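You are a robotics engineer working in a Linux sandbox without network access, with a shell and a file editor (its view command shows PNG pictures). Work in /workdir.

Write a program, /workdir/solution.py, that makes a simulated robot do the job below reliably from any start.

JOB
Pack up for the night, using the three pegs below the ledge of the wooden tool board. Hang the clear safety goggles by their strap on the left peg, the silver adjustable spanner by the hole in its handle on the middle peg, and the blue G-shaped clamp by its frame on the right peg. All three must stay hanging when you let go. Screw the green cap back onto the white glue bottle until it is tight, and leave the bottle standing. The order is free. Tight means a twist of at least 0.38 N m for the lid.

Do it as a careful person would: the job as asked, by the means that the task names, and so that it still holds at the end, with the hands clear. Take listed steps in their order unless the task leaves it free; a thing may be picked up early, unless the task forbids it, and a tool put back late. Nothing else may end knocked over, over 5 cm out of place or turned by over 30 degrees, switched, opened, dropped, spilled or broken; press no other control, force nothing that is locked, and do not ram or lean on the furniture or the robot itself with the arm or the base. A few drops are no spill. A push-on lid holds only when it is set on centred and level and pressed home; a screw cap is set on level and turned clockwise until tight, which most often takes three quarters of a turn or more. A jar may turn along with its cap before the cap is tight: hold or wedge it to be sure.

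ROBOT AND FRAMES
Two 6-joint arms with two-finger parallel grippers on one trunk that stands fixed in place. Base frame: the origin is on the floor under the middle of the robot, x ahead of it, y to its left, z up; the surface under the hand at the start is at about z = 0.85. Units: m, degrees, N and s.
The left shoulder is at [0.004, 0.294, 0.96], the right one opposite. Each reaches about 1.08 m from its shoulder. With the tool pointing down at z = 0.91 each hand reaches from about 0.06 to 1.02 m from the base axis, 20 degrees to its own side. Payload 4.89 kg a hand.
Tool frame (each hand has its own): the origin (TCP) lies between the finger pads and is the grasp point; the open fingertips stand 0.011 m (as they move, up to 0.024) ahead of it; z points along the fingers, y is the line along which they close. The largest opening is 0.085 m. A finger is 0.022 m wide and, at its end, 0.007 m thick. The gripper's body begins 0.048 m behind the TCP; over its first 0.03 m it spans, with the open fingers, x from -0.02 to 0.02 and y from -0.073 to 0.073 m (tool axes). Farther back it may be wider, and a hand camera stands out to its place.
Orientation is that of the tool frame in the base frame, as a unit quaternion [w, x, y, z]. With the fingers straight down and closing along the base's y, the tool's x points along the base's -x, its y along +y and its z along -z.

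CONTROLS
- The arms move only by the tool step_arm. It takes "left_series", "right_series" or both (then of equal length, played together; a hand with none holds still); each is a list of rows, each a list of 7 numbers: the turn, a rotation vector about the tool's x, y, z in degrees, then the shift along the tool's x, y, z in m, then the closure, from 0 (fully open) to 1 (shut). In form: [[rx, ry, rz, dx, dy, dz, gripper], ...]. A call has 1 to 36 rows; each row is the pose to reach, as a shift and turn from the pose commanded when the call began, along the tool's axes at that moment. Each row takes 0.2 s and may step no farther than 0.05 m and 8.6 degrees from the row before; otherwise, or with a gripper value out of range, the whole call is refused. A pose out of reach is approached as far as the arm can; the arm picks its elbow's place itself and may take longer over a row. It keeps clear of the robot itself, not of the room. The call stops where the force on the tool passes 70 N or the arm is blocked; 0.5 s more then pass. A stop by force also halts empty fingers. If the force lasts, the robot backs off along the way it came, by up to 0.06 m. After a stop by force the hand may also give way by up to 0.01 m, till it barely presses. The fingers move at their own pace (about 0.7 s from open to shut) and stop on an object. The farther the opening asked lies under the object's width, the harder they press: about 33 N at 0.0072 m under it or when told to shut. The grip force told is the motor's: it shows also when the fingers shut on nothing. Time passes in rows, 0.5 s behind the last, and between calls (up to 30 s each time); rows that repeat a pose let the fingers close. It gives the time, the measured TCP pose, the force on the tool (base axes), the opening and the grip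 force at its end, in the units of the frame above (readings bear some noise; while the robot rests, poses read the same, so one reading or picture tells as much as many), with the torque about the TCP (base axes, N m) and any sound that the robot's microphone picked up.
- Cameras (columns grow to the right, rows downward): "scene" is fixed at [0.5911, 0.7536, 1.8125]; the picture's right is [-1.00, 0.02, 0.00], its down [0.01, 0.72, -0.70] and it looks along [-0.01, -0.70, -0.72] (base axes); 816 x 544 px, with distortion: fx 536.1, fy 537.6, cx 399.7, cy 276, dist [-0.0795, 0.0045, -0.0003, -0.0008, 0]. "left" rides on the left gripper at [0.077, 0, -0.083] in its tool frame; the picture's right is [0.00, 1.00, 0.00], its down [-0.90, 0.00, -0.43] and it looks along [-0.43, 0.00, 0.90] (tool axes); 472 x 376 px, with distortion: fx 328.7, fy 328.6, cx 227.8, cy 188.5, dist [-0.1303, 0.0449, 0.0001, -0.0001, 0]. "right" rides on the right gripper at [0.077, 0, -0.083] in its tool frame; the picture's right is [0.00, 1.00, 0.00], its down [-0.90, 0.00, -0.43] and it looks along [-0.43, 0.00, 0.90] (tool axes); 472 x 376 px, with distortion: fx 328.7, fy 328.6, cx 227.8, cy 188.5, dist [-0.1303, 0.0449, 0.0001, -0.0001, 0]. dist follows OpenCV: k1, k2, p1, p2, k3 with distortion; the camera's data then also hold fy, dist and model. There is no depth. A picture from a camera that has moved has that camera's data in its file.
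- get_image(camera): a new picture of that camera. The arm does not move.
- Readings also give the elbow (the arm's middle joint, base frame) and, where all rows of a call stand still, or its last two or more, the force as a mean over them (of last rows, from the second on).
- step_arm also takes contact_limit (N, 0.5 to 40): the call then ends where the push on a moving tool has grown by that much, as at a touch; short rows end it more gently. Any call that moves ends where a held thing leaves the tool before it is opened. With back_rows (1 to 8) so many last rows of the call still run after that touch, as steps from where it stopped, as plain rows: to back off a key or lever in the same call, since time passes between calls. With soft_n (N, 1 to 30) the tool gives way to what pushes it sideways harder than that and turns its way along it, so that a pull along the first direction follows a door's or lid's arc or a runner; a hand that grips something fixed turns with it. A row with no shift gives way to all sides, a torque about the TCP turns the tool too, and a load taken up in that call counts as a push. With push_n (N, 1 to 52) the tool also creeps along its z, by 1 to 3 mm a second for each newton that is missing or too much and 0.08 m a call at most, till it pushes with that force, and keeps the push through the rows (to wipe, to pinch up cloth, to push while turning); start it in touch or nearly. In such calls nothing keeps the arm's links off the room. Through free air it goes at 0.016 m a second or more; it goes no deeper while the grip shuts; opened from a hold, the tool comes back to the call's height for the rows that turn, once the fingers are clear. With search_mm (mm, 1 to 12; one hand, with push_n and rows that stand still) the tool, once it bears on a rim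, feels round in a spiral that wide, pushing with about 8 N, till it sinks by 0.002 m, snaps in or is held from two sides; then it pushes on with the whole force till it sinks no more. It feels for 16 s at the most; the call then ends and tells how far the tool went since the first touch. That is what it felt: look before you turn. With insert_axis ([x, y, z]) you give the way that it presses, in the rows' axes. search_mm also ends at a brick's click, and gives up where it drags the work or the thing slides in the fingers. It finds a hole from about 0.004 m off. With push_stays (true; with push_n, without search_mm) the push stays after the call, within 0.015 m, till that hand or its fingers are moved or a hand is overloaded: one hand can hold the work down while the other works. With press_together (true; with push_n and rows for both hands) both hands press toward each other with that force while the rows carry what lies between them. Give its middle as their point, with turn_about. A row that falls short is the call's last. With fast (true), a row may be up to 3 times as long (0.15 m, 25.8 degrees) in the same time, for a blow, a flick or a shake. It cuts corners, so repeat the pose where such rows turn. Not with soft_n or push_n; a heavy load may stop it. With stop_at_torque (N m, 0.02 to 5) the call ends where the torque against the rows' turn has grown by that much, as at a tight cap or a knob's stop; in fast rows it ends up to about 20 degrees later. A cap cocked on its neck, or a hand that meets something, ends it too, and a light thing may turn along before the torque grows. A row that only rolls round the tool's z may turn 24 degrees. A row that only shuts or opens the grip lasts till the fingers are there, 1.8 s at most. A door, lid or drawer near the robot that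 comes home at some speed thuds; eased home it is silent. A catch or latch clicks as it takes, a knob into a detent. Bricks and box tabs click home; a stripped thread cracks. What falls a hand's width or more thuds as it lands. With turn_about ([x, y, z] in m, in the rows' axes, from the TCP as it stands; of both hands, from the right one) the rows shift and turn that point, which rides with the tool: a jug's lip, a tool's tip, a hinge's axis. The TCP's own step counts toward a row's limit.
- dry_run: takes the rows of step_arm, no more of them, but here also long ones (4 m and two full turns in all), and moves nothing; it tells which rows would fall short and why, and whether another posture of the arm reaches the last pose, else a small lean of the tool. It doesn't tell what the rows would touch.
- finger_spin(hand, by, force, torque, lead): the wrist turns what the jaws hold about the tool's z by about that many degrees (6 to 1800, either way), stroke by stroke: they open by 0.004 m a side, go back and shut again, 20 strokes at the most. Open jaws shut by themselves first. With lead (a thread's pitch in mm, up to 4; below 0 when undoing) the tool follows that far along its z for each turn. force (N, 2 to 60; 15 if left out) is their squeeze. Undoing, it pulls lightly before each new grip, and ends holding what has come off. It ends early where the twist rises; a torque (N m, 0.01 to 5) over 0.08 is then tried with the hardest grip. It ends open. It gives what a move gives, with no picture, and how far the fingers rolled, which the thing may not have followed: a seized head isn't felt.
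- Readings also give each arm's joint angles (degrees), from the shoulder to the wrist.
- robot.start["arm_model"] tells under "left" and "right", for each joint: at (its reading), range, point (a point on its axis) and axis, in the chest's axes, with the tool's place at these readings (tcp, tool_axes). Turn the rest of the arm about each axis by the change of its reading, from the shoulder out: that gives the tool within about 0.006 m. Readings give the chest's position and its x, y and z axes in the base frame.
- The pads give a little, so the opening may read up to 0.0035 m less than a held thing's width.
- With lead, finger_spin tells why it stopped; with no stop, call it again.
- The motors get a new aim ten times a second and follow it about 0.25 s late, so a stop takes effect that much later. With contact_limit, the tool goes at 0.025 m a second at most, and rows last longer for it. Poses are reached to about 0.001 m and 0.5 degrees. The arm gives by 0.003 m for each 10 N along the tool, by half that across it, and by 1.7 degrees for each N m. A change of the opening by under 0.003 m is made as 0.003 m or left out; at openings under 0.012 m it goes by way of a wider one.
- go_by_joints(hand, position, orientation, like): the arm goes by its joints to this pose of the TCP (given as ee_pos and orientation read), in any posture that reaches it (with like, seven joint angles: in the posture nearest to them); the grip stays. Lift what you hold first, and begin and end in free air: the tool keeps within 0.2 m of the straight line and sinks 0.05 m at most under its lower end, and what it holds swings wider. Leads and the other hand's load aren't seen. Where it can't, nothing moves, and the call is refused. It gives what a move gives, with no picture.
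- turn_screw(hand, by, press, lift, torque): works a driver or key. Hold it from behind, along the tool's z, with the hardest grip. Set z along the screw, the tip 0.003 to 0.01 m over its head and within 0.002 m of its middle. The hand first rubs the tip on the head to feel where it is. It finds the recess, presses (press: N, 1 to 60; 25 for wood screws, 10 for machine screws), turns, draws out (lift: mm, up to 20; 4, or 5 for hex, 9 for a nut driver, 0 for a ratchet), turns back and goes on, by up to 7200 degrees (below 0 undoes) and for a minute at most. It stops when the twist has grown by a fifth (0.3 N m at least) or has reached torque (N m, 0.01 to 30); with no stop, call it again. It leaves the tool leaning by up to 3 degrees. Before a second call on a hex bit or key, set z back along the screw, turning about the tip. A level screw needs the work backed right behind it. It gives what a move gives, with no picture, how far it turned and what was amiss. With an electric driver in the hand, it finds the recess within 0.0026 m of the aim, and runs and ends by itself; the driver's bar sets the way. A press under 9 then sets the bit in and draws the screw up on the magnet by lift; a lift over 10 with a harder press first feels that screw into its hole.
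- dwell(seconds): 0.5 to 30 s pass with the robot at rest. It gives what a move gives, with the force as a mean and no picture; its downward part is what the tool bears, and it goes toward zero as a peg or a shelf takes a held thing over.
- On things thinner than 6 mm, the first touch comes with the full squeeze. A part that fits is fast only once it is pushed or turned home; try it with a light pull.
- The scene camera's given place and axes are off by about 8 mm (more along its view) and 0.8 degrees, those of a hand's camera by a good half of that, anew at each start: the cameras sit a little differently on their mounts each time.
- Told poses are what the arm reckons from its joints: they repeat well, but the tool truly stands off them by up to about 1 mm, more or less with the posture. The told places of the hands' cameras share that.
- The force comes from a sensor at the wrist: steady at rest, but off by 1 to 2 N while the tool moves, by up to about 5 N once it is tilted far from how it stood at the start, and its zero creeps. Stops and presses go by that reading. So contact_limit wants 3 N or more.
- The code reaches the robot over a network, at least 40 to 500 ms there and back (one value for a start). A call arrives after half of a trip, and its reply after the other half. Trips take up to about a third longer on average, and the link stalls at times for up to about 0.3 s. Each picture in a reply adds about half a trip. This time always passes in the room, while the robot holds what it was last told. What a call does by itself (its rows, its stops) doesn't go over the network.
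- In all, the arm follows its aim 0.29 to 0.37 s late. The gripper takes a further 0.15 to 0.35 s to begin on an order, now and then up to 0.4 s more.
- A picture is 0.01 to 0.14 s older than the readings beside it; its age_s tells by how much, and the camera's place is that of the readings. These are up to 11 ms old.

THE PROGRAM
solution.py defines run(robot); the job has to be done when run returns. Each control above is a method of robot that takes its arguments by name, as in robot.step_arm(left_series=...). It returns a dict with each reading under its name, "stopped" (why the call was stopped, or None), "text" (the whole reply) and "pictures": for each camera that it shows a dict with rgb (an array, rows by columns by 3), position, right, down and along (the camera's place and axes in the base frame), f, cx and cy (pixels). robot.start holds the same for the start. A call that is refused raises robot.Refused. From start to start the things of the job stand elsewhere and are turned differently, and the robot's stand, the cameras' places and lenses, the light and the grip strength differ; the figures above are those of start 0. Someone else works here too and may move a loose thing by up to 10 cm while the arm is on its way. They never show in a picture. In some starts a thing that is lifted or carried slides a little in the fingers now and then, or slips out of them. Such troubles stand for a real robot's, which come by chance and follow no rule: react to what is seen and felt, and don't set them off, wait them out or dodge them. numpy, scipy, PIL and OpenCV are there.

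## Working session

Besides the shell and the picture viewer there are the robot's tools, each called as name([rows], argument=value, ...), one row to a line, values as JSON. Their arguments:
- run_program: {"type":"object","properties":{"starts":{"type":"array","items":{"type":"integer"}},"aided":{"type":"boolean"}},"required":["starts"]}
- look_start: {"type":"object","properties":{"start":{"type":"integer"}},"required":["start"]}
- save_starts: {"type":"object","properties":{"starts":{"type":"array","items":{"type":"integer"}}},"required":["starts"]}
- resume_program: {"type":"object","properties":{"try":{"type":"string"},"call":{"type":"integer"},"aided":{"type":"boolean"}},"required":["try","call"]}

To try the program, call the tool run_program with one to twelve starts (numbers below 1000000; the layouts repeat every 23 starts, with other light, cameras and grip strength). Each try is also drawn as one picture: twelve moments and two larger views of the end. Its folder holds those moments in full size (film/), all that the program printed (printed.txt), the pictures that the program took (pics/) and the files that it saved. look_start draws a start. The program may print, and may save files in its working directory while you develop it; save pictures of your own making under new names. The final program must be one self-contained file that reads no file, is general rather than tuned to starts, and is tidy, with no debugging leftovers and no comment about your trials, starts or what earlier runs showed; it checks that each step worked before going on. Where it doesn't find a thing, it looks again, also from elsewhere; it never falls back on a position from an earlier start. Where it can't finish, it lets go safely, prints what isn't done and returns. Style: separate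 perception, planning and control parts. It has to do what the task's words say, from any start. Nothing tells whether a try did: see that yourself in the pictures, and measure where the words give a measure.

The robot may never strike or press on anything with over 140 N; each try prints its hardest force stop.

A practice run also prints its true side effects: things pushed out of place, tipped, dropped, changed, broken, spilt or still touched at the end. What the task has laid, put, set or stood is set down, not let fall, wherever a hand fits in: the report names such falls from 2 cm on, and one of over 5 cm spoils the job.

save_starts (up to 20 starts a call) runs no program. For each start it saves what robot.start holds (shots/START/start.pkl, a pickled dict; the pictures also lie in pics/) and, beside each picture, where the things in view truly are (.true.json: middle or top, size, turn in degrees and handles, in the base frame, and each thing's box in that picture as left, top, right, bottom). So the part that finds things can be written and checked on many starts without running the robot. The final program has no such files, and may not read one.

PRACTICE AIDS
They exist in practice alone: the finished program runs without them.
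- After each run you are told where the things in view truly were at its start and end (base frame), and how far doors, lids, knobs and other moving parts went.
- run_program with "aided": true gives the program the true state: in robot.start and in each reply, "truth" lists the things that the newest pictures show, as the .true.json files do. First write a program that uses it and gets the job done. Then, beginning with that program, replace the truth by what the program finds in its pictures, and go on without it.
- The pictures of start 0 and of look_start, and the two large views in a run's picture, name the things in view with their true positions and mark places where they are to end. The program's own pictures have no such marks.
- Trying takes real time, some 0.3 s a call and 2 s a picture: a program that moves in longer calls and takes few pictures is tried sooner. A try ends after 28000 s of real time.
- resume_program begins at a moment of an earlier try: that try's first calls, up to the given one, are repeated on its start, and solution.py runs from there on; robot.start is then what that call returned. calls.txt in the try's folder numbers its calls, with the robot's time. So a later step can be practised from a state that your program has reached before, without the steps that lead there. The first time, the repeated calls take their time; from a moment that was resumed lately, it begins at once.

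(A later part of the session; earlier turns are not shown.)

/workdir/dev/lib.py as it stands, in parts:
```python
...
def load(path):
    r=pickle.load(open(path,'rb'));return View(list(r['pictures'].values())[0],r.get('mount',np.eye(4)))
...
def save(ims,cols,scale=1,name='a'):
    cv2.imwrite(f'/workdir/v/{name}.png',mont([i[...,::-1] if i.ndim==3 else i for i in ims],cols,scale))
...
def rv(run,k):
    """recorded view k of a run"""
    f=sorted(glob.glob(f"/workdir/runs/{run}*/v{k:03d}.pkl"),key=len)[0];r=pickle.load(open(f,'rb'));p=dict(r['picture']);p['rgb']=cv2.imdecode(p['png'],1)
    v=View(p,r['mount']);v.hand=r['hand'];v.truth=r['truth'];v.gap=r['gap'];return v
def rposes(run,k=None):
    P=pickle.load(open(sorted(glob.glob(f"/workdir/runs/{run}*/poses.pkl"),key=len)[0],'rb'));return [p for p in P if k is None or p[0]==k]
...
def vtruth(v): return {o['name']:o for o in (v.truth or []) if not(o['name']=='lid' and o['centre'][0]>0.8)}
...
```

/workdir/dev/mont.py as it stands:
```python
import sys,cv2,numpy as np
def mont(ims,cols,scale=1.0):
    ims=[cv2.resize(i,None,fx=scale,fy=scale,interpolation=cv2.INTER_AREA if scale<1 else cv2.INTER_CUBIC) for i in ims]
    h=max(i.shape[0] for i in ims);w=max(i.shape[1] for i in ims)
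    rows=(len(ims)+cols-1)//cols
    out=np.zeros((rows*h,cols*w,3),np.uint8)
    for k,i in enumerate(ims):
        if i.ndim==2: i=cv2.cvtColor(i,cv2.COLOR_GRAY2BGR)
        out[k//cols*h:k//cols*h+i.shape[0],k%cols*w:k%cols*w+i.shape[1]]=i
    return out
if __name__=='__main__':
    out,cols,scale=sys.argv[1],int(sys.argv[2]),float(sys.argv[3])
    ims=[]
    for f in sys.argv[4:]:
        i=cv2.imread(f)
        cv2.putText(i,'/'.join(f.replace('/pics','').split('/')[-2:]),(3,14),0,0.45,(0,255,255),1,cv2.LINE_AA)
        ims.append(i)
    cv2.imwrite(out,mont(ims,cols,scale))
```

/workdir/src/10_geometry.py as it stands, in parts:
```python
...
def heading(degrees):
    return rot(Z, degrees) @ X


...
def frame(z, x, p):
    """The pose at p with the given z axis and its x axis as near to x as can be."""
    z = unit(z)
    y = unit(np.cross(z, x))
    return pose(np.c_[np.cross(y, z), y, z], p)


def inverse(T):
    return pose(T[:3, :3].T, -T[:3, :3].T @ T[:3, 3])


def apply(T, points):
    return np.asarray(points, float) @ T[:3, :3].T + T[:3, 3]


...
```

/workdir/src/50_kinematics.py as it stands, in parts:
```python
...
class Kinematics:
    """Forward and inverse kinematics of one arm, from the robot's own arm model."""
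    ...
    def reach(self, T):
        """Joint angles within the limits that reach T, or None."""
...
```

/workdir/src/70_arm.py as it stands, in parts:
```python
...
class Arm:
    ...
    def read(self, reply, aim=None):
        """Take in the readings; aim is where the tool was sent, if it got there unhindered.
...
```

run_program(starts=[552,816,840,864,888,912,936,960,984,548,572,596], aided=true)

```text
start 552: the program ran to its end; ended at 406 s after 204 calls; force stops 0; side effects: none; picture: runs/032_start552/film.png
truly, at the start (base frame, m): g clamp middle [0.372, -0.392, 0.863], turned -3.0 degrees; adjustable spanner middle [0.34, -0.013, 0.858], turned -9.0 degrees; safety goggles middle [0.344, 0.216, 0.887], turned -92.0 degrees; glue bottle middle [0.439, -0.282, 0.934], turned -25.0 degrees
truly, at the end (base frame, m): g clamp middle [1.004, -0.206, 1.154], turned -111.0 degrees; adjustable spanner middle [1.001, 0.051, 1.131], turned 154.0 degrees; middle peg top [1.01, 0.05, 1.229], turned -90.0 degrees; safety goggles middle [1.003, 0.299, 1.151], turned -97.0 degrees; glue bottle middle [0.439, -0.282, 0.934], turned -26.0 degrees; lid middle [0.439, -0.282, 1.014], turned 83.0 degrees; oak rail middle [0.57, -0.4, 0.865], turned -97.0 degrees; dowelled rail middle [0.62, 0.43, 0.87], turned -90.0 degrees; glue brush middle [0.67, -0.38, 0.857], turned -90.0 degrees; drill feed lever middle [0.724, 0.722, 1.376], turned to -0.0 degrees (shut 0.0, open 100.0); wood shaving middle [0.54, -0.6, 0.852], turned -128.0 degrees; drill guard middle [0.652, 0.802, 1.189], turned to 0.0 degrees (shut 0.0, open 100.0)
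truly, parts that move: right dowel slides from 0 (shut) to 14 (open) mm: 0 at the start, 0 to 0 on the way, 0 at the end; left dowel slides from 0 (shut) to 14 (open) mm: 0 at the start, 0 to 0 on the way, 0 at the end; drill feed lever turns from 0 (shut) to 100 (open) degrees: -0 at the start, -0 to -0 on the way, -0 at the end; drill guard turns from 0 (shut) to 100 (open) degrees: 0 at the start, 0 to 0 on the way, 0 at the end; drill chuck turns from 0 (shut) to 360 (open) degrees: 0 at the start, 0 to 0 on the way, 0 at the end; middle bench drawer slides from 0 (shut) to 360 (open) mm: 0 at the start, 0 to 0 on the way, 0 at the end; drill quill slides from 0 (shut) to 60 (open) mm: -0 at the start, -0 to -0 on the way, -0 at the end
Done.

start 816: the program ran to its end; ended at 430 s after 216 calls; force stops 0; side effects: none; picture: runs/032_start816/film.png
truly, at the start (base frame, m): g clamp middle [0.4, -0.35, 0.863], turned -90.0 degrees; right peg top [1.01, -0.25, 1.229], turned -90.0 degrees; adjustable spanner middle [0.439, -0.007, 0.858], turned -92.0 degrees; middle peg top [1.01, 0.0, 1.229], turned -90.0 degrees; safety goggles middle [0.314, 0.314, 0.887], turned 90.0 degrees; left peg top [1.01, 0.25, 1.229], turned -90.0 degrees; glue bottle middle [0.407, -0.2, 0.934], turned -80.0 degrees
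truly, at the end (base frame, m): g clamp middle [1.008, -0.256, 1.154], turned -93.0 degrees; right peg top [1.01, -0.25, 1.229], turned -90.0 degrees; adjustable spanner middle [1.0, 0.002, 1.132], turned 129.0 degrees; middle peg top [1.01, 0.0, 1.229], turned -90.0 degrees; safety goggles middle [0.994, 0.249, 1.152], turned -90.0 degrees; left peg top [1.01, 0.25, 1.229], turned -90.0 degrees; glue bottle middle [0.45, -0.2, 0.934], turned -82.0 degrees; lid middle [0.45, -0.2, 1.014], turned -130.0 degrees; left dowel middle [0.62, 0.45, 0.898], slid to 0.0 (shut 0.0, open 0.014); right dowel middle [0.62, 0.31, 0.898], slid to 0.0 (shut 0.0, open 0.014); oak rail middle [0.57, -0.45, 0.865], turned -97.0 degrees; dowelled rail middle [0.62, 0.38, 0.87], turned -90.0 degrees; glue brush middle [0.67, -0.43, 0.857], turned -90.0 degrees; ash offcut middle [0.315, 0.54, 0.862], turned -60.0 degrees; walnut board middle [0.6, -0.19, 0.861], turned -82.0 degrees
truly, parts that move: right dowel slides from 0 (shut) to 14 (open) mm: 0 at the start, 0 to 0 on the way, 0 at the end; left dowel slides from 0 (shut) to 14 (open) mm: 0 at the start, 0 to 0 on the way, 0 at the end; left bench drawer slides from 0 (shut) to 360 (open) mm: 0 at the start, 0 to 0 on the way, 0 at the end; middle bench drawer slides from 0 (shut) to 360 (open) mm: 0 at the start, 0 to 0 on the way, 0 at the end
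Done.

start 840: the program ran to its end; ended at 443 s after 223 calls; force stops 0; side effects: none; picture: runs/032_start840/film.png
truly, at the start (base frame, m): g clamp middle [0.354, -0.36, 0.863], turned 133.0 degrees; right peg top [1.01, -0.2, 1.229], turned -90.0 degrees; adjustable spanner middle [0.437, 0.009, 0.858], turned -115.0 degrees; middle peg top [1.01, 0.05, 1.229], turned -90.0 degrees; safety goggles middle [0.339, 0.291, 0.887], turned -97.0 degrees; left peg top [1.01, 0.3, 1.229], turned -90.0 degrees; glue bottle middle [0.478, -0.209, 0.934], turned -169.0 degrees
truly, at the end (base frame, m): g clamp middle [1.011, -0.206, 1.154], turned -91.0 degrees; right peg top [1.01, -0.2, 1.229], turned -90.0 degrees; adjustable spanner middle [1.0, 0.05, 1.132], turned -159.0 degrees; middle peg top [1.01, 0.05, 1.229], turned -90.0 degrees; safety goggles middle [0.999, 0.301, 1.152], turned -89.0 degrees; left peg top [1.01, 0.3, 1.229], turned -90.0 degrees; glue bottle middle [0.478, -0.21, 0.934], turned -170.0 degrees; lid middle [0.478, -0.21, 1.014], turned 93.0 degrees; right dowel middle [0.62, 0.36, 0.898], slid to 0.0 (shut 0.0, open 0.014); left dowel middle [0.62, 0.5, 0.898], slid to 0.0 (shut 0.0, open 0.014); oak rail middle [0.57, -0.4, 0.865], turned -97.0 degrees; dowelled rail middle [0.62, 0.43, 0.87], turned -90.0 degrees; glue brush middle [0.67, -0.38, 0.857], turned -90.0 degrees; wood shaving middle [0.54, -0.6, 0.852], turned -128.0 degrees
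truly, parts that move: right dowel slides from 0 (shut) to 14 (open) mm: 0 at the start, 0 to 0 on the way, 0 at the end; left dowel slides from 0 (shut) to 14 (open) mm: 0 at the start, 0 to 0 on the way, 0 at the end; right bench drawer slides from 0 (shut) to 360 (open) mm: 0 at the start, 0 to 0 on the way, 0 at the end; middle bench drawer slides from 0 (shut) to 360 (open) mm: 0 at the start, 0 to 0 on the way, 0 at the end
Setback: the spanner slipped out of the fingers.
Done.

start 864: the program ran to its end; ended at 1041 s after 461 calls; force stops 0; side effects: none; picture: runs/032_start864/film.png
truly, at the start (base frame, m): g clamp middle [0.421, -0.412, 0.863], turned 122.0 degrees; right peg top [1.01, -0.3, 1.229], turned -90.0 degrees; adjustable spanner middle [0.447, -0.078, 0.858], turned -90.0 degrees; middle peg top [1.01, -0.05, 1.229], turned -90.0 degrees; safety goggles middle [0.4, 0.249, 0.887], turned -20.0 degrees; left peg top [1.01, 0.2, 1.229], turned -90.0 degrees; glue bottle middle [0.337, -0.08, 0.934], turned 56.0 degrees; lid middle [0.33, -0.25, 0.858], turned -90.0 degrees
truly, at the end (base frame, m): g clamp middle [1.006, -0.307, 1.154], turned -99.0 degrees; right peg top [1.01, -0.3, 1.229], turned -90.0 degrees; adjustable spanner middle [1.0, -0.048, 1.132], turned 121.0 degrees; middle peg top [1.01, -0.05, 1.229], turned -90.0 degrees; safety goggles middle [0.997, 0.199, 1.151], turned -79.0 degrees; left peg top [1.01, 0.2, 1.229], turned -90.0 degrees; glue bottle middle [0.334, -0.077, 0.934], turned 51.0 degrees; drill guard middle [0.652, 0.702, 1.189], turned to 0.0 degrees (shut 0.0, open 100.0); drill feed lever middle [0.724, 0.622, 1.376], turned to -0.0 degrees (shut 0.0, open 100.0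); drill quill middle [0.7, 0.7, 1.284], slid to -0.0 (shut 0.0, open 0.06); drill chuck middle [0.7, 0.7, 1.192], turned to 0.0 degrees (shut 0.0, open 360.0); oak rail middle [0.57, -0.5, 0.865], turned -97.0 degrees; dowelled rail middle [0.62, 0.33, 0.87], turned -90.0 degrees; walnut block middle [0.48, 0.58, 0.867], turned -96.0 degrees; lid middle [0.334, -0.077, 1.014], turned 10.0 degrees; walnut board middle [0.6, -0.24, 0.861], turned -82.0 degrees
truly, parts that move: right dowel slides from 0 (shut) to 14 (open) mm: 0 at the start, 0 to 0 on the way, 0 at the end; left dowel slides from 0 (shut) to 14 (open) mm: 0 at the start, 0 to 0 on the way, 0 at the end; drill guard turns from 0 (shut) to 100 (open) degrees: 0 at the start, 0 to 0 on the way, 0 at the end; drill feed lever turns from 0 (shut) to 100 (open) degrees: -0 at the start, -0 to -0 on the way, -0 at the end; drill chuck turns from 0 (shut) to 360 (open) degrees: 0 at the start, 0 to 0 on the way, 0 at the end; drill quill slides from 0 (shut) to 60 (open) mm: -0 at the start, -0 to -0 on the way, -0 at the end; middle bench drawer slides from 0 (shut) to 360 (open) mm: 0 at the start, 0 to 0 on the way, 0 at the end
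Setback: a pose is out of the right arm's reach.
Setback: a pose is out of the right arm's reach.
Setback: a pose is out of the right arm's reach.
Setback: a pose is out of the right arm's reach.
Setback: a pose is out of the right arm's reach.
Setback: a pose is out of the right arm's reach.
Setback: a pose is out of the right arm's reach.
Setback: a pose is out of the right arm's reach.
Done.

start 888: the program ran to its end; ended at 490 s after 236 calls; force stops 0; side effects: none; picture: runs/032_start888/film.png
truly, at the start (base frame, m): g clamp middle [0.398, -0.405, 0.863], turned -20.0 degrees; right peg top [1.01, -0.2, 1.229], turned -90.0 degrees; adjustable spanner middle [0.43, -0.02, 0.858], turned -90.0 degrees; middle peg top [1.01, 0.05, 1.229], turned -90.0 degrees; safety goggles middle [0.349, 0.249, 0.887], turned 40.0 degrees; left peg top [1.01, 0.3, 1.229], turned -90.0 degrees; glue bottle middle [0.356, -0.033, 0.934], turned 3.0 degrees
truly, at the end (base frame, m): g clamp middle [1.008, -0.206, 1.154], turned -99.0 degrees; right peg top [1.01, -0.2, 1.229], turned -90.0 degrees; adjustable spanner middle [1.001, 0.051, 1.131], turned 157.0 degrees; middle peg top [1.01, 0.05, 1.229], turned -90.0 degrees; safety goggles middle [1.001, 0.3, 1.151], turned -86.0 degrees; left peg top [1.01, 0.3, 1.229], turned -90.0 degrees; glue bottle middle [0.355, -0.033, 0.934], turned 2.0 degrees; oak rail middle [0.57, -0.4, 0.865], turned -97.0 degrees; dowelled rail middle [0.62, 0.43, 0.87], turned -90.0 degrees; glue brush middle [0.67, -0.38, 0.857], turned -90.0 degrees; drill feed lever middle [0.724, 0.722, 1.376], turned to -0.0 degrees (shut 0.0, open 100.0); wood shaving middle [0.54, -0.6, 0.852], turned -128.0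 degrees; drill guard middle [0.652, 0.802, 1.189], turned to 0.0 degrees (shut 0.0, open 100.0)
truly, parts that move: right dowel slides from 0 (shut) to 14 (open) mm: 0 at the start, 0 to 0 on the way, 0 at the end; left dowel slides from 0 (shut) to 14 (open) mm: 0 at the start, 0 to 0 on the way, 0 at the end; drill feed lever turns from 0 (shut) to 100 (open) degrees: -0 at the start, -0 to -0 on the way, -0 at the end; drill guard turns from 0 (shut) to 100 (open) degrees: 0 at the start, 0 to 0 on the way, 0 at the end; left bench drawer slides from 0 (shut) to 360 (open) mm: 0 at the start, 0 to 0 on the way, 0 at the end; middle bench drawer slides from 0 (shut) to 360 (open) mm: 0 at the start, 0 to 0 on the way, 0 at the end; drill chuck turns from 0 (shut) to 360 (open) degrees: 0 at the start, 0 to 0 on the way, 0 at the end; drill quill slides from 0 (shut) to 60 (open) mm: -0 at the start, -0 to -0 on the way, -0 at the end
Done.

start 912: the program ran to its end; ended at 400 s after 211 calls; force stops 0; side effects: none; picture: runs/032_start912/film.png
truly, at the start (base frame, m): g clamp middle [0.356, -0.391, 0.863], turned 106.0 degrees; right peg top [0.96, -0.25, 1.229], turned -90.0 degrees; adjustable spanner middle [0.348, -0.026, 0.858], turned 43.0 degrees; middle peg top [0.96, 0.0, 1.229], turned -90.0 degrees; safety goggles middle [0.324, 0.248, 0.887], turned -70.0 degrees; left peg top [0.96, 0.25, 1.229], turned -90.0 degrees; glue bottle middle [0.43, -0.21, 0.934], turned -90.0 degrees; lid middle [0.28, -0.2, 0.858], turned -90.0 degrees
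truly, at the end (base frame, m): g clamp middle [0.958, -0.255, 1.154], turned -102.0 degrees; right peg top [0.96, -0.25, 1.229], turned -90.0 degrees; adjustable spanner middle [0.952, 0.001, 1.131], turned 163.0 degrees; middle peg top [0.96, 0.0, 1.229], turned -90.0 degrees; safety goggles middle [0.95, 0.25, 1.151], turned -103.0 degrees; left peg top [0.96, 0.25, 1.229], turned -90.0 degrees; glue bottle middle [0.43, -0.21, 0.934], turned -90.0 degrees; lid middle [0.43, -0.21, 1.014], turned -25.0 degrees; left dowel middle [0.57, 0.45, 0.898], slid to 0.0 (shut 0.0, open 0.014); right dowel middle [0.57, 0.31, 0.898], slid to 0.0 (shut 0.0, open 0.014); drill feed lever middle [0.674, 0.672, 1.376], turned to -0.0 degrees (shut 0.0, open 100.0); dowelled rail middle [0.57, 0.38, 0.87], turned -90.0 degrees; oak rail middle [0.52, -0.45, 0.865], turned -97.0 degrees; glue brush middle [0.62, -0.43, 0.857], turned -90.0 degrees; glue pot middle [0.7, -0.39, 0.873], turned -90.0 degrees; walnut board middle [0.55, -0.19, 0.861], turned -82.0 degrees
truly, parts that move: right dowel slides from 0 (shut) to 14 (open) mm: 0 at the start, 0 to 0 on the way, 0 at the end; left dowel slides from 0 (shut) to 14 (open) mm: 0 at the start, 0 to 0 on the way, 0 at the end; drill feed lever turns from 0 (shut) to 100 (open) degrees: -0 at the start, -0 to -0 on the way, -0 at the end
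Done.

start 936: the program ran to its end; ended at 404 s after 204 calls; force stops 0; side effects: none; picture: runs/032_start936/film.png
truly, at the start (base frame, m): g clamp middle [0.389, -0.427, 0.863], turned 69.0 degrees; right peg top [1.06, -0.3, 1.229], turned -90.0 degrees; adjustable spanner middle [0.402, -0.123, 0.858], turned 27.0 degrees; middle peg top [1.06, -0.05, 1.229], turned -90.0 degrees; safety goggles middle [0.373, 0.11, 0.887], turned -100.0 degrees; left peg top [1.06, 0.2, 1.229], turned -90.0 degrees; glue bottle middle [0.53, -0.26, 0.934], turned -90.0 degrees; lid middle [0.38, -0.25, 0.858], turned -90.0 degrees
truly, at the end (base frame, m): g clamp middle [1.06, -0.306, 1.154], turned -101.0 degrees; right peg top [1.06, -0.3, 1.229], turned -90.0 degrees; adjustable spanner middle [1.051, -0.049, 1.131], turned 155.0 degrees; middle peg top [1.06, -0.05, 1.229], turned -90.0 degrees; safety goggles middle [1.051, 0.201, 1.151], turned -102.0 degrees; left peg top [1.06, 0.2, 1.229], turned -90.0 degrees; glue bottle middle [0.53, -0.26, 0.934], turned -90.0 degrees; lid middle [0.53, -0.26, 1.014], turned -34.0 degrees; drill stop button middle [0.685, 0.684, 1.325], slid to -0.0 (shut 0.0, open 0.004); drill guard middle [0.702, 0.702, 1.189], turned to 0.0 degrees (shut 0.0, open 100.0); left dowel middle [0.67, 0.4, 0.898], slid to 0.0 (shut 0.0, open 0.014); drill feed lever middle [0.774, 0.622, 1.376], turned to -0.0 degrees (shut 0.0, open 100.0); oak rail middle [0.62, -0.5, 0.865], turned -97.0 degrees; right dowel middle [0.67, 0.26, 0.898], slid to 0.0 (shut 0.0, open 0.014); dowelled rail middle [0.67, 0.33, 0.87], turned -90.0 degrees; walnut board middle [0.65, -0.24, 0.861], turned -82.0 degrees
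truly, parts that move: right dowel slides from 0 (shut) to 14 (open) mm: 0 at the start, 0 to 0 on the way, 0 at the end; left dowel slides from 0 (shut) to 14 (open) mm: 0 at the start, 0 to 0 on the way, 0 at the end; drill feed lever turns from 0 (shut) to 100 (open) degrees: -0 at the start, -0 to -0 on the way, -0 at the end; drill stop button slides from 0 (shut) to 4 (open) mm: -0 at the start, -0 to -0 on the way, -0 at the end; drill guard turns from 0 (shut) to 100 (open) degrees: 0 at the start, 0 to 0 on the way, 0 at the end; middle bench drawer slides from 0 (shut) to 360 (open) mm: 0 at the start, 0 to 0 on the way, 0 at the end
Done.

start 960: the program ran to its end; ended at 481 s after 233 calls; force stops 0; side effects: none; picture: runs/032_start960/film.png
truly, at the start (base frame, m): g clamp middle [0.468, -0.26, 0.863], turned 87.0 degrees; adjustable spanner middle [0.455, 0.0, 0.858], turned -90.0 degrees; safety goggles middle [0.412, 0.319, 0.887], turned 53.0 degrees; glue bottle middle [0.531, -0.052, 0.934], turned -175.0 degrees; lid middle [0.38, -0.15, 0.858], turned -90.0 degrees
truly, at the end (base frame, m): g clamp middle [1.056, -0.206, 1.154], turned -104.0 degrees; adjustable spanner middle [1.049, 0.05, 1.132], turned -169.0 degrees; middle peg top [1.06, 0.05, 1.229], turned -90.0 degrees; safety goggles middle [1.051, 0.302, 1.152], turned -104.0 degrees; glue bottle middle [0.53, -0.052, 0.934], turned -176.0 degrees; right dowel middle [0.67, 0.36, 0.898], slid to 0.0 (shut 0.0, open 0.014); oak rail middle [0.62, -0.4, 0.865], turned -97.0 degrees; lid middle [0.53, -0.052, 1.014], turned 109.0 degrees; dowelled rail middle [0.67, 0.43, 0.87], turned -90.0 degrees; ash offcut middle [0.365, 0.59, 0.862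], turned -60.0 degrees; walnut offcut middle [0.43, 0.62, 0.862], turned -90.0 degrees; drill stop button middle [0.684, 0.784, 1.325], slid to -0.0 (shut 0.0, open 0.004); glue brush middle [0.72, -0.38, 0.857], turned -90.0 degrees; wood shaving middle [0.59, -0.6, 0.852], turned -128.0 degrees
truly, parts that move: right dowel slides from 0 (shut) to 14 (open) mm: 0 at the start, 0 to 0 on the way, 0 at the end; left dowel slides from 0 (shut) to 14 (open) mm: 0 at the start, 0 to 0 on the way, 0 at the end; drill stop button slides from 0 (shut) to 4 (open) mm: -0 at the start, -0 to -0 on the way, -0 at the end; drill feed lever turns from 0 (shut) to 100 (open) degrees: -0 at the start, -0 to -0 on the way, -0 at the end; drill quill slides from 0 (shut) to 60 (open) mm: -0 at the start, -0 to -0 on the way, -0 at the end; drill chuck turns from 0 (shut) to 360 (open) degrees: 0 at the start, 0 to 0 on the way, 0 at the end; drill guard turns from 0 (shut) to 100 (open) degrees: 0 at the start, 0 to 0 on the way, 0 at the end
Setback: the fingers did not come down on the bench round the spanner.
Done.

start 984: the program ran to its end; ended at 499 s after 248 calls; force stops 0; side effects: none; picture: runs/032_start984/film.png
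truly, at the start (base frame, m): g clamp middle [0.351, -0.459, 0.863], turned -48.0 degrees; right peg top [1.01, -0.3, 1.229], turned -90.0 degrees; adjustable spanner middle [0.408, -0.088, 0.858], turned 36.0 degrees; middle peg top [1.01, -0.05, 1.229], turned -90.0 degrees; safety goggles middle [0.338, 0.156, 0.887], turned -174.0 degrees; left peg top [1.01, 0.2, 1.229], turned -90.0 degrees; glue bottle middle [0.428, -0.256, 0.934], turned -106.0 degrees; lid middle [0.33, -0.25, 0.858], turned -90.0 degrees
truly, at the end (base frame, m): g clamp middle [1.008, -0.307, 1.154], turned -96.0 degrees; right peg top [1.01, -0.3, 1.229], turned -90.0 degrees; adjustable spanner middle [1.002, -0.049, 1.131], turned 155.0 degrees; middle peg top [1.01, -0.05, 1.229], turned -90.0 degrees; safety goggles middle [1.005, 0.2, 1.15], turned -93.0 degrees; left peg top [1.01, 0.2, 1.229], turned -90.0 degrees; glue bottle middle [0.447, -0.257, 0.934], turned -105.0 degrees; lid middle [0.447, -0.257, 1.014], turned -119.0 degrees; drill guard middle [0.652, 0.702, 1.189], turned to 0.0 degrees (shut 0.0, open 100.0); drill feed lever middle [0.724, 0.622, 1.376], turned to -0.0 degrees (shut 0.0, open 100.0); drill chuck middle [0.7, 0.7, 1.192], turned to 0.0 degrees (shut 0.0, open 360.0); drill quill middle [0.7, 0.7, 1.284], slid to -0.0 (shut 0.0, open 0.06); oak rail middle [0.57, -0.5, 0.865], turned -97.0 degrees; walnut offcut middle [0.38, 0.52, 0.862], turned -90.0 degrees; walnut block middle [0.48, 0.58, 0.867], turned -96.0 degrees; walnut board middle [0.6, -0.24, 0.861], turned -82.0 degrees
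truly, parts that move: right dowel slides from 0 (shut) to 14 (open) mm: 0 at the start, 0 to 0 on the way, 0 at the end; left dowel slides from 0 (shut) to 14 (open) mm: 0 at the start, 0 to 0 on the way, 0 at the end; drill feed lever turns from 0 (shut) to 100 (open) degrees: -0 at the start, -0 to -0 on the way, -0 at the end; drill guard turns from 0 (shut) to 100 (open) degrees: 0 at the start, 0 to 0 on the way, 0 at the end; drill chuck turns from 0 (shut) to 360 (open) degrees: 0 at the start, 0 to 0 on the way, 0 at the end; drill quill slides from 0 (shut) to 60 (open) mm: -0 at the start, -0 to -0 on the way, -0 at the end; middle bench drawer slides from 0 (shut) to 360 (open) mm: 0 at the start, 0 to 0 on the way, 0 at the end
Setback: the clamp slipped out of the fingers.
Done.

start 548: the program ran to its end; ended at 393 s after 200 calls; force stops 0; side effects: none; picture: runs/032_start548/film.png
truly, at the start (base frame, m): g clamp middle [0.36, -0.321, 0.863], turned 27.0 degrees; right peg top [1.01, -0.2, 1.229], turned -90.0 degrees; adjustable spanner middle [0.376, 0.05, 0.858], turned -72.0 degrees; middle peg top [1.01, 0.05, 1.229], turned -90.0 degrees; safety goggles middle [0.35, 0.324, 0.887], turned -121.0 degrees; left peg top [1.01, 0.3, 1.229], turned -90.0 degrees; glue bottle middle [0.473, -0.11, 0.934], turned 158.0 degrees
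truly, at the end (base frame, m): adjustable spanner middle [0.999, 0.052, 1.132], turned 142.0 degrees; middle peg top [1.01, 0.05, 1.229], turned -90.0 degrees; safety goggles middle [1.001, 0.301, 1.151], turned -101.0 degrees; left peg top [1.01, 0.3, 1.229], turned -90.0 degrees; glue bottle middle [0.473, -0.11, 0.934], turned 158.0 degrees; right dowel middle [0.62, 0.36, 0.898], slid to 0.0 (shut 0.0, open 0.014); left dowel middle [0.62, 0.5, 0.898], slid to 0.0 (shut 0.0, open 0.014); oak rail middle [0.57, -0.4, 0.865], turned -97.0 degrees; dowelled rail middle [0.62, 0.43, 0.87], turned -90.0 degrees; glue brush middle [0.67, -0.38, 0.857], turned -90.0 degrees; drill stop button middle [0.634, 0.784, 1.325], slid to -0.0 (shut 0.0, open 0.004); drill feed lever middle [0.724, 0.722, 1.376], turned to -0.0 degrees (shut 0.0, open 100.0); wood shaving middle [0.54, -0.6, 0.852], turned -128.0 degrees; drill guard middle [0.652, 0.802, 1.189], turned to 0.0 degrees (shut 0.0, open 100.0)
truly, parts that move: right dowel slides from 0 (shut) to 14 (open) mm: 0 at the start, 0 to 0 on the way, 0 at the end; left dowel slides from 0 (shut) to 14 (open) mm: 0 at the start, 0 to 0 on the way, 0 at the end; drill feed lever turns from 0 (shut) to 100 (open) degrees: -0 at the start, -0 to -0 on the way, -0 at the end; drill stop button slides from 0 (shut) to 4 (open) mm: -0 at the start, -0 to -0 on the way, -0 at the end; drill guard turns from 0 (shut) to 100 (open) degrees: 0 at the start, 0 to 0 on the way, 0 at the end; left bench drawer slides from 0 (shut) to 360 (open) mm: 0 at the start, 0 to 0 on the way, 0 at the end; middle bench drawer slides from 0 (shut) to 360 (open) mm: 0 at the start, 0 to 0 on the way, 0 at the end
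Done.

start 572: the program ran to its end; ended at 379 s after 200 calls; force stops 0; side effects: none; picture: runs/032_start572/film.png
truly, at the start (base frame, m): g clamp middle [0.388, -0.282, 0.863], turned -163.0 degrees; right peg top [1.06, -0.2, 1.229], turned -90.0 degrees; adjustable spanner middle [0.453, 0.034, 0.858], turned 1.0 degrees; middle peg top [1.06, 0.05, 1.229], turned -90.0 degrees; safety goggles middle [0.417, 0.253, 0.887], turned 87.0 degrees; left peg top [1.06, 0.3, 1.229], turned -90.0 degrees; glue bottle middle [0.497, -0.099, 0.934], turned 40.0 degrees
truly, at the end (base frame, m): g clamp middle [1.058, -0.207, 1.154], turned -96.0 degrees; right peg top [1.06, -0.2, 1.229], turned -90.0 degrees; adjustable spanner middle [1.052, 0.051, 1.131], turned -179.0 degrees; middle peg top [1.06, 0.05, 1.229], turned -90.0 degrees; safety goggles middle [1.056, 0.3, 1.15], turned -91.0 degrees; left peg top [1.06, 0.3, 1.229], turned -90.0 degrees; glue bottle middle [0.498, -0.1, 0.934], turned 41.0 degrees; right dowel middle [0.67, 0.36, 0.898], slid to 0.0 (shut 0.0, open 0.014); oak rail middle [0.62, -0.4, 0.865], turned -97.0 degrees; left dowel middle [0.67, 0.5, 0.898], slid to 0.0 (shut 0.0, open 0.014); dowelled rail middle [0.67, 0.43, 0.87], turned -90.0 degrees; glue brush middle [0.72, -0.38, 0.857], turned -90.0 degrees; wood shaving middle [0.59, -0.6, 0.852], turned -128.0 degrees
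truly, parts that move: right dowel slides from 0 (shut) to 14 (open) mm: 0 at the start, 0 to 0 on the way, 0 at the end; left dowel slides from 0 (shut) to 14 (open) mm: 0 at the start, 0 to 0 on the way, 0 at the end; middle bench drawer slides from 0 (shut) to 360 (open) mm: 0 at the start, 0 to 0 on the way, 0 at the end; drill feed lever turns from 0 (shut) to 100 (open) degrees: -0 at the start, -0 to -0 on the way, -0 at the end
Done.

start 596: the program ran to its end; ended at 447 s after 234 calls; force stops 0; side effects: none; picture: runs/032_start596/film.png
truly, at the start (base frame, m): g clamp middle [0.337, -0.354, 0.863], turned 155.0 degrees; right peg top [1.01, -0.25, 1.229], turned -90.0 degrees; adjustable spanner middle [0.447, -0.008, 0.858], turned -66.0 degrees; middle peg top [1.01, 0.0, 1.229], turned -90.0 degrees; safety goggles middle [0.411, 0.253, 0.887], turned -14.0 degrees; left peg top [1.01, 0.25, 1.229], turned -90.0 degrees; glue bottle middle [0.396, -0.192, 0.934], turned -179.0 degrees
truly, at the end (base frame, m): g clamp middle [1.008, -0.255, 1.154], turned -95.0 degrees; right peg top [1.01, -0.25, 1.229], turned -90.0 degrees; adjustable spanner middle [0.999, 0.0, 1.132], turned -157.0 degrees; middle peg top [1.01, 0.0, 1.229], turned -90.0 degrees; safety goggles middle [1.003, 0.249, 1.151], turned -91.0 degrees; left peg top [1.01, 0.25, 1.229], turned -90.0 degrees; glue bottle middle [0.444, -0.193, 0.934], turned 179.0 degrees; lid middle [0.444, -0.193, 1.014], turned -114.0 degrees; right dowel middle [0.62, 0.31, 0.898], slid to 0.0 (shut 0.0, open 0.014); oak rail middle [0.57, -0.45, 0.865], turned -97.0 degrees; dowelled rail middle [0.62, 0.38, 0.87], turned -90.0 degrees; glue brush middle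 [0.67, -0.43, 0.857], turned -90.0 degrees; walnut board middle [0.6, -0.19, 0.861], turned -82.0 degrees
truly, parts that move: right dowel slides from 0 (shut) to 14 (open) mm: 0 at the start, 0 to 0 on the way, 0 at the end; left dowel slides from 0 (shut) to 14 (open) mm: 0 at the start, 0 to 0 on the way, 0 at the end; middle bench drawer slides from 0 (shut) to 360 (open) mm: 0 at the start, 0 to 0 on the way, 0 at the end; right bench drawer slides from 0 (shut) to 360 (open) mm: 0 at the start, 0 to 0 on the way, 0 at the end
Done.
```

```bash
cd /workdir && python3 dev/summ.py 032 | cut -c1-1500; grep -n "SETBACK" -B3 runs/032_start864/log.txt | cut -c1-200 | head -60
```

```text
start548 go5.1 [v22 inh go 1.00 -1,-2,4 r-2,0] low(0,-0,-34) H1.00/-39 | sp21.1 went3/0.0 went29/0.0 low(-3,0,-28) H0.91/-38 | cl21.6 low(-2,1,-38) H0.99/-40 | ca29.1 bo58.4 seat-9 turn253 tw3:0.57
start552 go4.5 [v22 inh go 1.00 2,-2,5 r-4,0] low(1,0,-33) H1.00/-37 | sp21.6 went4/0.0 went30/0.0 low(-2,0,-27) H0.86/-40 | cl22.4 low(-2,1,-37) H0.95/-36 | ca29.1 bo59.2 seat-10 turn253 tw3:0.53
start572 go4.5 [v22 inh go 1.00 2,-1,4 r-4,-0] low(0,0,-34) H1.00/-35 | sp21.6 went3/0.0 went30/0.0 low(-1,0,-26) H0.78/-29 | cl21.6 low(-1,-0,-37) H0.97/-35 | [v46 still ca 0.64] ca29.1 bo59.6 seat-10 turn253 tw3:0.57
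start596 go4.3 [v27 inh go 1.00 2,-2,4 r-4,0] low(1,0,-33) H1.00/-36 | sp21.1 went4/0.0 went30/0.0 low(-1,-0,-30) H0.89/-39 | cl21.6 low(-1,-1,-38) H0.97/-39 | bo58.8 aside45 ca29.3 bo58.8 seat-9 turn252 tw4:0.53
start816 go4.3 [v22 inh go 1.00 2,-1,3 r-3,-0] low(-1,0,-34) H1.00/-25 | sp21.5 went4/0.0 went30/0.0 low(0,0,-31) H0.84/-39 | cl21.5 [v40 inh cl 0.96 4,-0,-0 r2,-1] low(-0,-1,-38) H0.98/-39 | bo59.7 aside45 ca29.3 bo59.7 seat-8 turn253 tw3:0.55
start840 go5.3 [v22 inh go 1.00 1,-2,4 r-3,0] low(-1,0,-34) H1.00/-30 | sp21.1 <<c86 v28 the spanner slipped out of the fingers>> sp21.1 [v35 inh sp 1.00 2,-0,0 r-4,-0] went3/0.0 went30/0.0 low(-2,0,-27) H0.85/-34 | cl21.6 low(2,-1,-37) H0.98/-39 | ca29.3 bo58.8 seat-10 turn253 tw3:0.59
start864 go5.0 [v22 inh go 1.00 -0,-2,4 r-3,0] low(-0,-0,-33) H1.00/-30 | sp21.2 [v30 inh sp 1.00 1,-1,0 r-3,0] went3/0.0 went30/0.0 low(-2,-0,-29) H0.85/-36 | cl21.6 low(-2,0,-38) H0.97/-37 | ca29.2 bo59.0 <<c196 v52 a pose is out of the right arm's reach>> bo59.0 <<c227 v57 a pose is out of the right arm's reach>> bo59.0 <<c258 v62 a pose is out of the right arm's reach>> bo59.0 <<c289 v67 a pose is out of the right arm's reach>> bo59.0 <<c320 v72 a pose is out of the right arm's reach>> bo58.7 <<c351 v77 a pose is out of the right arm's reach>> bo58.7 <<c382 v82 a pose is out of the right arm's reach>> bo58.7 <<c413 v87 a pose is out of the right arm's reach>> bo58.7 seat-5 srch(2,-2,-32) turn256 tw3:0.57
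start888 go5.1 [v22 inh go 1.00 3,-4,6 r-4,0] [v23 inh go 1.00 -2,-0,4 r-2,0] low(-1,0,-33) H1.00/-31 | bo58.9 aside30 [v32 still sp 0.67] sp21.1 went3/0.0 went29/0.0 low(-1,-0,-28) H0.82/-30 | cl21.6 low(-2,-0,-38) H0.97/-39 | bo59.2 aside30 ca29.1 bo59.2 seat-10 turn253 tw3:0.58
start912 go4.5 [v27 inh go 1.00 2,-2,4 r-3,0] low(1,-0,-33) H1.00/-39 | sp21.3 went3/0.0 went29/0.0 low(-0,-1,-30) H0.80/-37 | cl21.6 low(-1,-0,-38) H0.98/-40 | ca29.7 bo58.5 seat-9 turn252 tw3:0.56
start936 go5.2 [v22 inh go 1.00 -0,-2,4 r-3,0] low(-0,-0,-34) H1.00/-41 | sp21.6 went4/0.0 went30/0.0 low(0,0,-28) H0.96/-36 | cl21.6 low(0,-0,-38) H0.97/-40 | ca29.6 bo58.4 seat-10 turn254 tw3:0.58
start960 go5.7 [v22 inh go 1.00 -2,-4,5 r-2,0] low(-1,0,-33) H1.00/-47 | [v29 still sp 0.47] <<c84 v29 the fingers did not come down on the bench round t>> [v31 still sp 0.44] [v37 still sp 0.60] sp21.3 went4/0.0 went30/0.0 low(-2,-2,-28) H0.83/-34 | cl21.6 low(-2,1,-37) H0.95/-35 | ca29.1 bo57.6 seat-1 srch(-2,-1,-10) turn252 tw3:0.56
start984 go4.4 [v22 inh go 1.00 3,-2,5 r-4,0] low(1,0,-33) H1.00/-35 | sp21.2 went4/0.0 went30/0.0 low(-1,-1,-29) H0.90/-37 | cl21.6 <<c128 v41 the clamp slipped out of the fingers>> cl21.6 low(-1,-0,-38) H0.97/-36 | bo59.2 aside20 ca29.1 bo59.2 seat-13 srch(1,1,-13) turn252 tw3:0.57
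122-c188 t406 v52    truth lid [ 337.  -79. 1017.  -82.    1.]
123-c189 t412 v52    truth lid [ 337.  -79. 1041.  -81.    1.]
124-c190 t414 v52    truth lid [ 337.  -79. 1115.  -81.    1.]
125:c196 t430 v52 SETBACK a pose is out of the right arm's reach
--
141-c219 t477 v57    truth lid [ 337.  -79. 1021.  -81.    1.]
142-c220 t483 v57    truth lid [ 337.  -79. 1047.  -81.    1.]
143-c221 t485 v57    truth lid [ 337.  -79. 1121.  -81.    1.]
144:c227 t501 v57 SETBACK a pose is out of the right arm's reach
--
160-c250 t550 v62    truth lid [ 337.  -78. 1027.  -81.    2.]
161-c251 t556 v62    truth lid [ 336.  -79. 1052.  -81.    2.]
162-c252 t558 v62    truth lid [ 336.  -78. 1125.  -81.    2.]
163:c258 t574 v62 SETBACK a pose is out of the right arm's reach
--
178-c281 t624 v67    truth lid [ 336.  -78. 1029.  -81.    2.]
179-c282 t629 v67    truth lid [ 336.  -78. 1053.  -81.    2.]
180-c283 t631 v67    truth lid [ 336.  -78. 1126.  -81.    2.]
181:c289 t647 v67 SETBACK a pose is out of the right arm's reach
--
196-c312 t695 v72    truth lid [ 336.  -78. 1028.  -81.    2.]
197-c313 t701 v72    truth lid [ 336.  -78. 1053.  -81.    2.]
198-c314 t703 v72    truth lid [ 336.  -78. 1127.  -81.    2.]
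199:c320 t720 v72 SETBACK a pose is out of the right arm's reach
--
214-c343 t767 v77    truth lid [ 336.  -78. 1029.  -81.    1.]
215-c344 t773 v77    truth lid [ 336.  -78. 1053.  -81.    1.]
216-c345 t775 v77    truth lid [ 335.  -78. 1127.  -81.    2.]
217:c351 t791 v77 SETBACK a pose is out of the right arm's reach
--
232-c374 t840 v82    truth lid [ 335.  -77. 1034.  -81.    2.]
233-c375 t845 v82    truth lid [ 335.  -77. 1059.  -81.    2.]
234-c376 t847 v82    truth lid [ 335.  -78. 1133.  -81.    2.]
235:c382 t863 v82 SETBACK a pose is out of the right arm's reach
--
250-c405 t911 v87    truth lid [ 335.  -77. 1038.  -82.    2.]
251-c406 t917 v87    truth lid [ 335.  -76. 1063.  -82.    2.]
252-c407 t919 v87    truth lid [ 335.  -76. 1136.  -82.    2.]
253:c413 t935 v87 SETBACK a pose is out of the right arm's reach
```

```bash
cd /workdir && sed -n 96,142p runs/032_start864/log.txt | cut -c1-200; echo ...; sed -n 254,300p runs/032_start864/log.txt | cut -c1-200; sed -n 186,197p runs/032_start864/calls.txt | cut -c1-250
```

```text
c145 t305 v43 hanging clamp 0.9725 [-0.0023  0.0019 -0.0368] @[ 1.0059 -0.298   1.2219] -99.2
c148 t314 v44 still bottle 1.0000 0.0002 @[ 0.3358 -0.08    0.8496] 0.0
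c148 t314 v44 plan cap right 0.0401 True
c151 t320 v45 still cap 1.0000 0.0007 @[ 0.3276 -0.2497  0.8496] 0.0
c153 t323 v46 still cap 1.0000 0.0007 @[ 0.3283 -0.2499  0.8496] 0.0
c155 t325 v47 still cap 1.0000 0.0005 @[ 0.3283 -0.2494  0.8496] 0.0
c157 t331 v47 touch cap True [-0.0006  0.0002 -0.0009]
c162 t340 v47 took cap 0.0292 29.5000
c163 t341 v47    truth lid [ 331. -249.  888.  -90.    0.]
c164 t344 v47    truth lid [ 331. -250. 1178.  -88.    0.]
c165 t350 v47    truth lid [ 337. -180. 1161.   73.    1.]
c166 t356 v47    truth lid [ 325. -103. 1143. -124.    1.]
c167 t358 v47    truth lid [ 318.  -85. 1136.  -87.    1.]
c168 t358 v48 still bottle 0.9722 0.0019 @[ 0.3341 -0.0808  0.8496] 0.0
c168 t358 v48 hold [  27.0617   28.3017   95.3073   74.2326   40.4715 -146.8686]
c172 t368 v49 still bottle 0.9722 0.0001 @[ 0.3342 -0.0807  0.8496] 0.0
c174 t373 v50 still bottle 0.9722 0.0000 @[ 0.3342 -0.0808  0.8496] 0.0
c176 t377 v50 took bottle 0.0590
c177 t383 v50    truth lid [ 336.  -82. 1090.  110.    1.]
c178 t384 v50    truth lid [ 335.  -81. 1085.   93.    1.]
c180 t386 v51 neck 1.0000 @[ 0.3347 -0.0786  0.8496] 0.0
c181 t392 v51    truth lid [ 336.  -81. 1085. -103.    1.]
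c182 t394 v51    truth lid [ 336.  -81. 1088.  -86.    1.]
c184 t395 v52 neck 1.0000 @[ 0.3335 -0.08    0.8496] 0.0
c185 t397 v52    truth lid [ 337.  -79. 1050.  -86.    1.]
c187 t405 v52    truth lid [ 337.  -79. 1017.  -87.    1.]
c188 t406 v52    truth lid [ 337.  -79. 1017.  -82.    1.]
c189 t412 v52    truth lid [ 337.  -79. 1041.  -81.    1.]
c190 t414 v52    truth lid [ 337.  -79. 1115.  -81.    1.]
c196 t430 v52 SETBACK a pose is out of the right arm's reach
c198 t432 v52    truth lid [ 318.  -87. 1140.  -81.    1.]
c199 t432 v53 still bottle 1.0000 0.0011 @[ 0.3335 -0.0799  0.8496] 0.0
c199 t432 v53 hold [  27.0105   28.187    95.4849   74.2566   40.5104 -146.9198]
c200 t439 v53    truth lid [ 318.  -88. 1144.  -81.    1.]
c203 t441 v54 still bottle 0.9722 0.0002 @[ 0.3334 -0.0801  0.8496] 0.0
c205 t446 v55 still bottle 0.9722 0.0001 @[ 0.3333 -0.0801  0.8496] 0.0
c207 t450 v55 took bottle 0.0590
c208 t455 v55    truth lid [ 334.  -81. 1098.  115.    1.]
c209 t457 v55    truth lid [ 335.  -80. 1092.   94.    1.]
c211 t458 v56 neck 1.0000 @[ 0.3342 -0.0783  0.8496] 0.0
c212 t464 v56    truth lid [ 335.  -80. 1093. -102.    1.]
c213 t465 v56    truth lid [ 335.  -80. 1092.  -86.    1.]
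c215 t466 v57 neck 1.0000 @[ 0.3331 -0.0798  0.8496] 0.0
c216 t468 v57    truth lid [ 336.  -79. 1054.  -86.    1.]
c218 t476 v57    truth lid [ 337.  -79. 1020.  -86.    1.]
c219 t477 v57    truth lid [ 337.  -79. 1021.  -81.    1.]
c220 t483 v57    truth lid [ 337.  -79. 1047.  -81.    1.]
...
c415 t937 v87    truth lid [ 317.  -85. 1161.  -82.    3.]
c416 t937 v88 still bottle 0.9722 0.0004 @[ 0.3311 -0.0777  0.8496] 0.0
c416 t937 v88 hold [  26.9252   27.8074   96.0841   74.4115   40.5753 -147.005 ]
c420 t946 v89 still bottle 0.9444 0.0002 @[ 0.331  -0.0778  0.8496] 0.0
c422 t952 v90 still bottle 0.9722 0.0001 @[ 0.331  -0.0778  0.8496] 0.0
c424 t955 v90 took bottle 0.0587
c425 t961 v90    truth lid [ 331.  -79. 1114.  116.    3.]
c426 t963 v90    truth lid [ 333.  -78. 1109.   94.    2.]
c428 t964 v91 neck 1.0000 @[ 0.332  -0.0759  0.8496] 0.0
c429 t970 v91    truth lid [ 334.  -78. 1110. -103.    3.]
c430 t971 v91    truth lid [ 333.  -78. 1112.  -86.    3.]
c432 t972 v92 neck 1.0000 @[ 0.3308 -0.0776  0.8496] 0.0
c433 t974 v92    truth lid [ 334.  -77. 1073.  -86.    3.]
c435 t980 v92    truth lid [ 334.  -76. 1056.  -86.    3.]
c435 t980 v92 seat [-0.0006 -0.0002 -0.0047]
c436 t991 v92    truth lid [ 337.  -78. 1029.  -87.    3.]
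c436 t991 v92    stopped stopped in row 2 (right hand): it sank and bears again, or is held from two sides; the commanded pose is now the measured one
c436 t991 v92 searched [ 0.0021 -0.0018 -0.0315]
c437 t992 v92    truth lid [ 335.  -78. 1017.  -87.    1.]
c441 t1002 v92    truth lid [ 334.  -77. 1015.  113.    0.]
c441 t1002 v92 turned 160.0000 False [ 0.0005 -0.0001 -0.0012]
c442 t1006 v92    truth lid [ 334.  -77. 1014.   17.    0.]
c442 t1006 v92    stopped stopped in row 14 (right hand): the torque grew by the amount asked; the commanded pose is now the measured one
c442 t1006 v92 turned 255.6000 True [ 0.0006 -0.0007 -0.0023]
c446 t1012 v92    truth glue bottle [334. -76. 934.  50.   0.]
c446 t1012 v92    truth lid [ 334.  -76. 1014.   14.    0.]
c446 t1012 v92 twist 0.4100
c447 t1013 v92    truth lid [ 334.  -76. 1014.   11.    0.]
c447 t1013 v92 twist 0.4900
c448 t1014 v92    truth lid [ 334.  -76. 1014.    8.    0.]
c448 t1014 v92 twist 0.5700
c449 t1015 v92 eased 0.2300
c460 t1037 v93 closed 1.0000
186 397.7 s step_arm
187 405.2 s step_arm
188 406.3 s step_arm
189 412.2 s step_arm
190 413.8 s step_arm
191 415.2 s step_arm
192 416.7 s step_arm
193 419.7 s step_arm
194 422.6 s step_arm
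195 428.7 s step_arm
196 429.7 s step_arm
197 430.8 s step_arm
```

```bash
cd /workdir && python3 -c "
exec(open('dev/lib.py').read())
ims=[]
for run,ks in (('032_start864',[51,52,62,92]),('032_start984',[None]),('032_start960',[None]),('031_start816',[None]),('031_start744',[None]),('032_start548',[None])):
    for k in ks:
        k=k or [p[0] for p in rposes(run) if p[1]=='neck'][-1]
        v=rv(run,k);t=vtruth(v).get('lid')
        print(run,k,None if t is None else (apply(inverse(v.tool),t['centre'])*1000,t['tilt']))
        ims.append(v.rgb)
save(ims,3,1)
st=pickle.load(open('shots/13/start.pkl','rb'));K=Kinematics(st,'right');print(K.limits)
for yaw in range(0,360,30):
    print(yaw,[K.reach(frame(-Z,heading(yaw),[0.328,-0.25,z])) for z in (0.875,1.12,1.19)])
"
```

```text
032_start864 51 (array([-0.2668, -0.828 ,  7.4436]), 1)
032_start864 52 (array([2.8816, 0.3519, 4.8831]), 1)
032_start864 62 (array([ 2.4738,  0.7696, -5.3171]), 2)
032_start864 92 (array([  3.1877,   0.8462, -17.9602]), 3)
032_start984 64 (array([ 1.7796,  0.0512, 14.104 ]), 0)
032_start960 61 (array([ 1.6424, -0.5846, 16.9809]), 0)
031_start816 117 (array([ 2.1846,  0.4623, 12.7166]), 0)
031_start744 55 (array([ 2.0814,  0.7389, 17.4101]), 0)
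032_start548 52 (array([-0.1488, -1.3794, 17.2387]), 0)
[[-167.5  167.5]
 [ -92.5  109.5]
 [  14.   161.5]
 [ -63.5  270.5]
 [  15.   165. ]
 [-172.5  172.5]]
0 [None, None, None]
30 [array([  7.4175, -15.1676, 145.3957, 130.2207,  89.9973, 157.4019]), array([  7.424 , -28.5031, 114.331 ,  85.8206,  89.9972, 157.4083]), array([  7.4175, -26.9531, 103.1936,  76.2331,  89.9973, 157.4019])]
60 [array([  7.4232, -15.1675, 145.3956, 130.2207,  89.9973, 127.4076]), array([  7.4296, -28.503 , 114.331 ,  85.8207,  89.9972, 127.414 ]), array([  7.4231, -26.953 , 103.1935,  76.2331,  89.9973, 127.4075])]
90 [array([  7.4268, -15.1706, 145.3975, 130.2196,  89.9973,  97.4112]), array([  7.4332, -28.5055, 114.3322,  85.8194,  89.9972,  97.4176]), array([  7.4267, -26.9553, 103.1947,  76.232 ,  89.9973,  97.4111])]
120 [array([  7.4274, -15.176 , 145.4009, 130.2176,  89.9973,  67.4118]), array([  7.4338, -28.5099, 114.3343,  85.8171,  89.9972,  67.4182]), array([  7.4273, -26.9593, 103.1966,  76.23  ,  89.9973,  67.4117])]
150 [array([  7.4248, -15.1822, 145.4048, 130.2153,  89.9973,  37.4092]), array([  7.4313, -28.5149, 114.3368,  85.8145,  89.9972,  37.4157]), array([  7.4247, -26.9639, 103.1989,  76.2276,  89.9973,  37.4091])]
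180 [array([  7.4198, -15.1876, 145.4082, 130.2132,  89.9973,   7.4042]), array([  7.4262, -28.5193, 114.3389,  85.8122,  89.9972,   7.4106]), array([  7.4197, -26.9679, 103.2009,  76.2256,  89.9973,   7.4041])]
210 [array([  7.4136, -15.1908, 145.4102, 130.2121,  89.9973, -22.602 ]), array([  7.4201, -28.5219, 114.3401,  85.8109,  89.9972, -22.5955]), array([  7.4135, -26.9703, 103.2021,  76.2244,  89.9973, -22.6021])]
240 [array([  7.408 , -15.1908, 145.4102, 130.212 ,  89.9973, -52.6076]), array([  7.4144, -28.522 , 114.3402,  85.8109,  89.9972, -52.6012]), array([  7.4079, -26.9703, 103.2021,  76.2244,  89.9973, -52.6077])]
270 [array([  7.4044, -15.1877, 145.4083, 130.2132,  89.9973, -82.6112]), array([  7.4108, -28.5195, 114.3389,  85.8122,  89.9972, -82.6048]), array([  7.4043, -26.968 , 103.201 ,  76.2255,  89.9973, -82.6113])]
300 [array([   7.4038,  -15.1824,  145.4049,  130.2152,   89.9973, -112.6118]), array([   7.4102,  -28.5151,  114.3368,   85.8144,   89.9972, -112.6054]), array([   7.4037,  -26.964 ,  103.199 ,   76.2275,   89.9973, -112.6119])]
330 [array([   7.4063,  -15.1762,  145.401 ,  130.2175,   89.9973, -142.6093]), array([   7.4128,  -28.51  ,  114.3344,   85.817 ,   89.9972, -142.6029]), array([   7.4063,  -26.9594,  103.1967,   76.2299,   89.9973, -142.6093])]
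```

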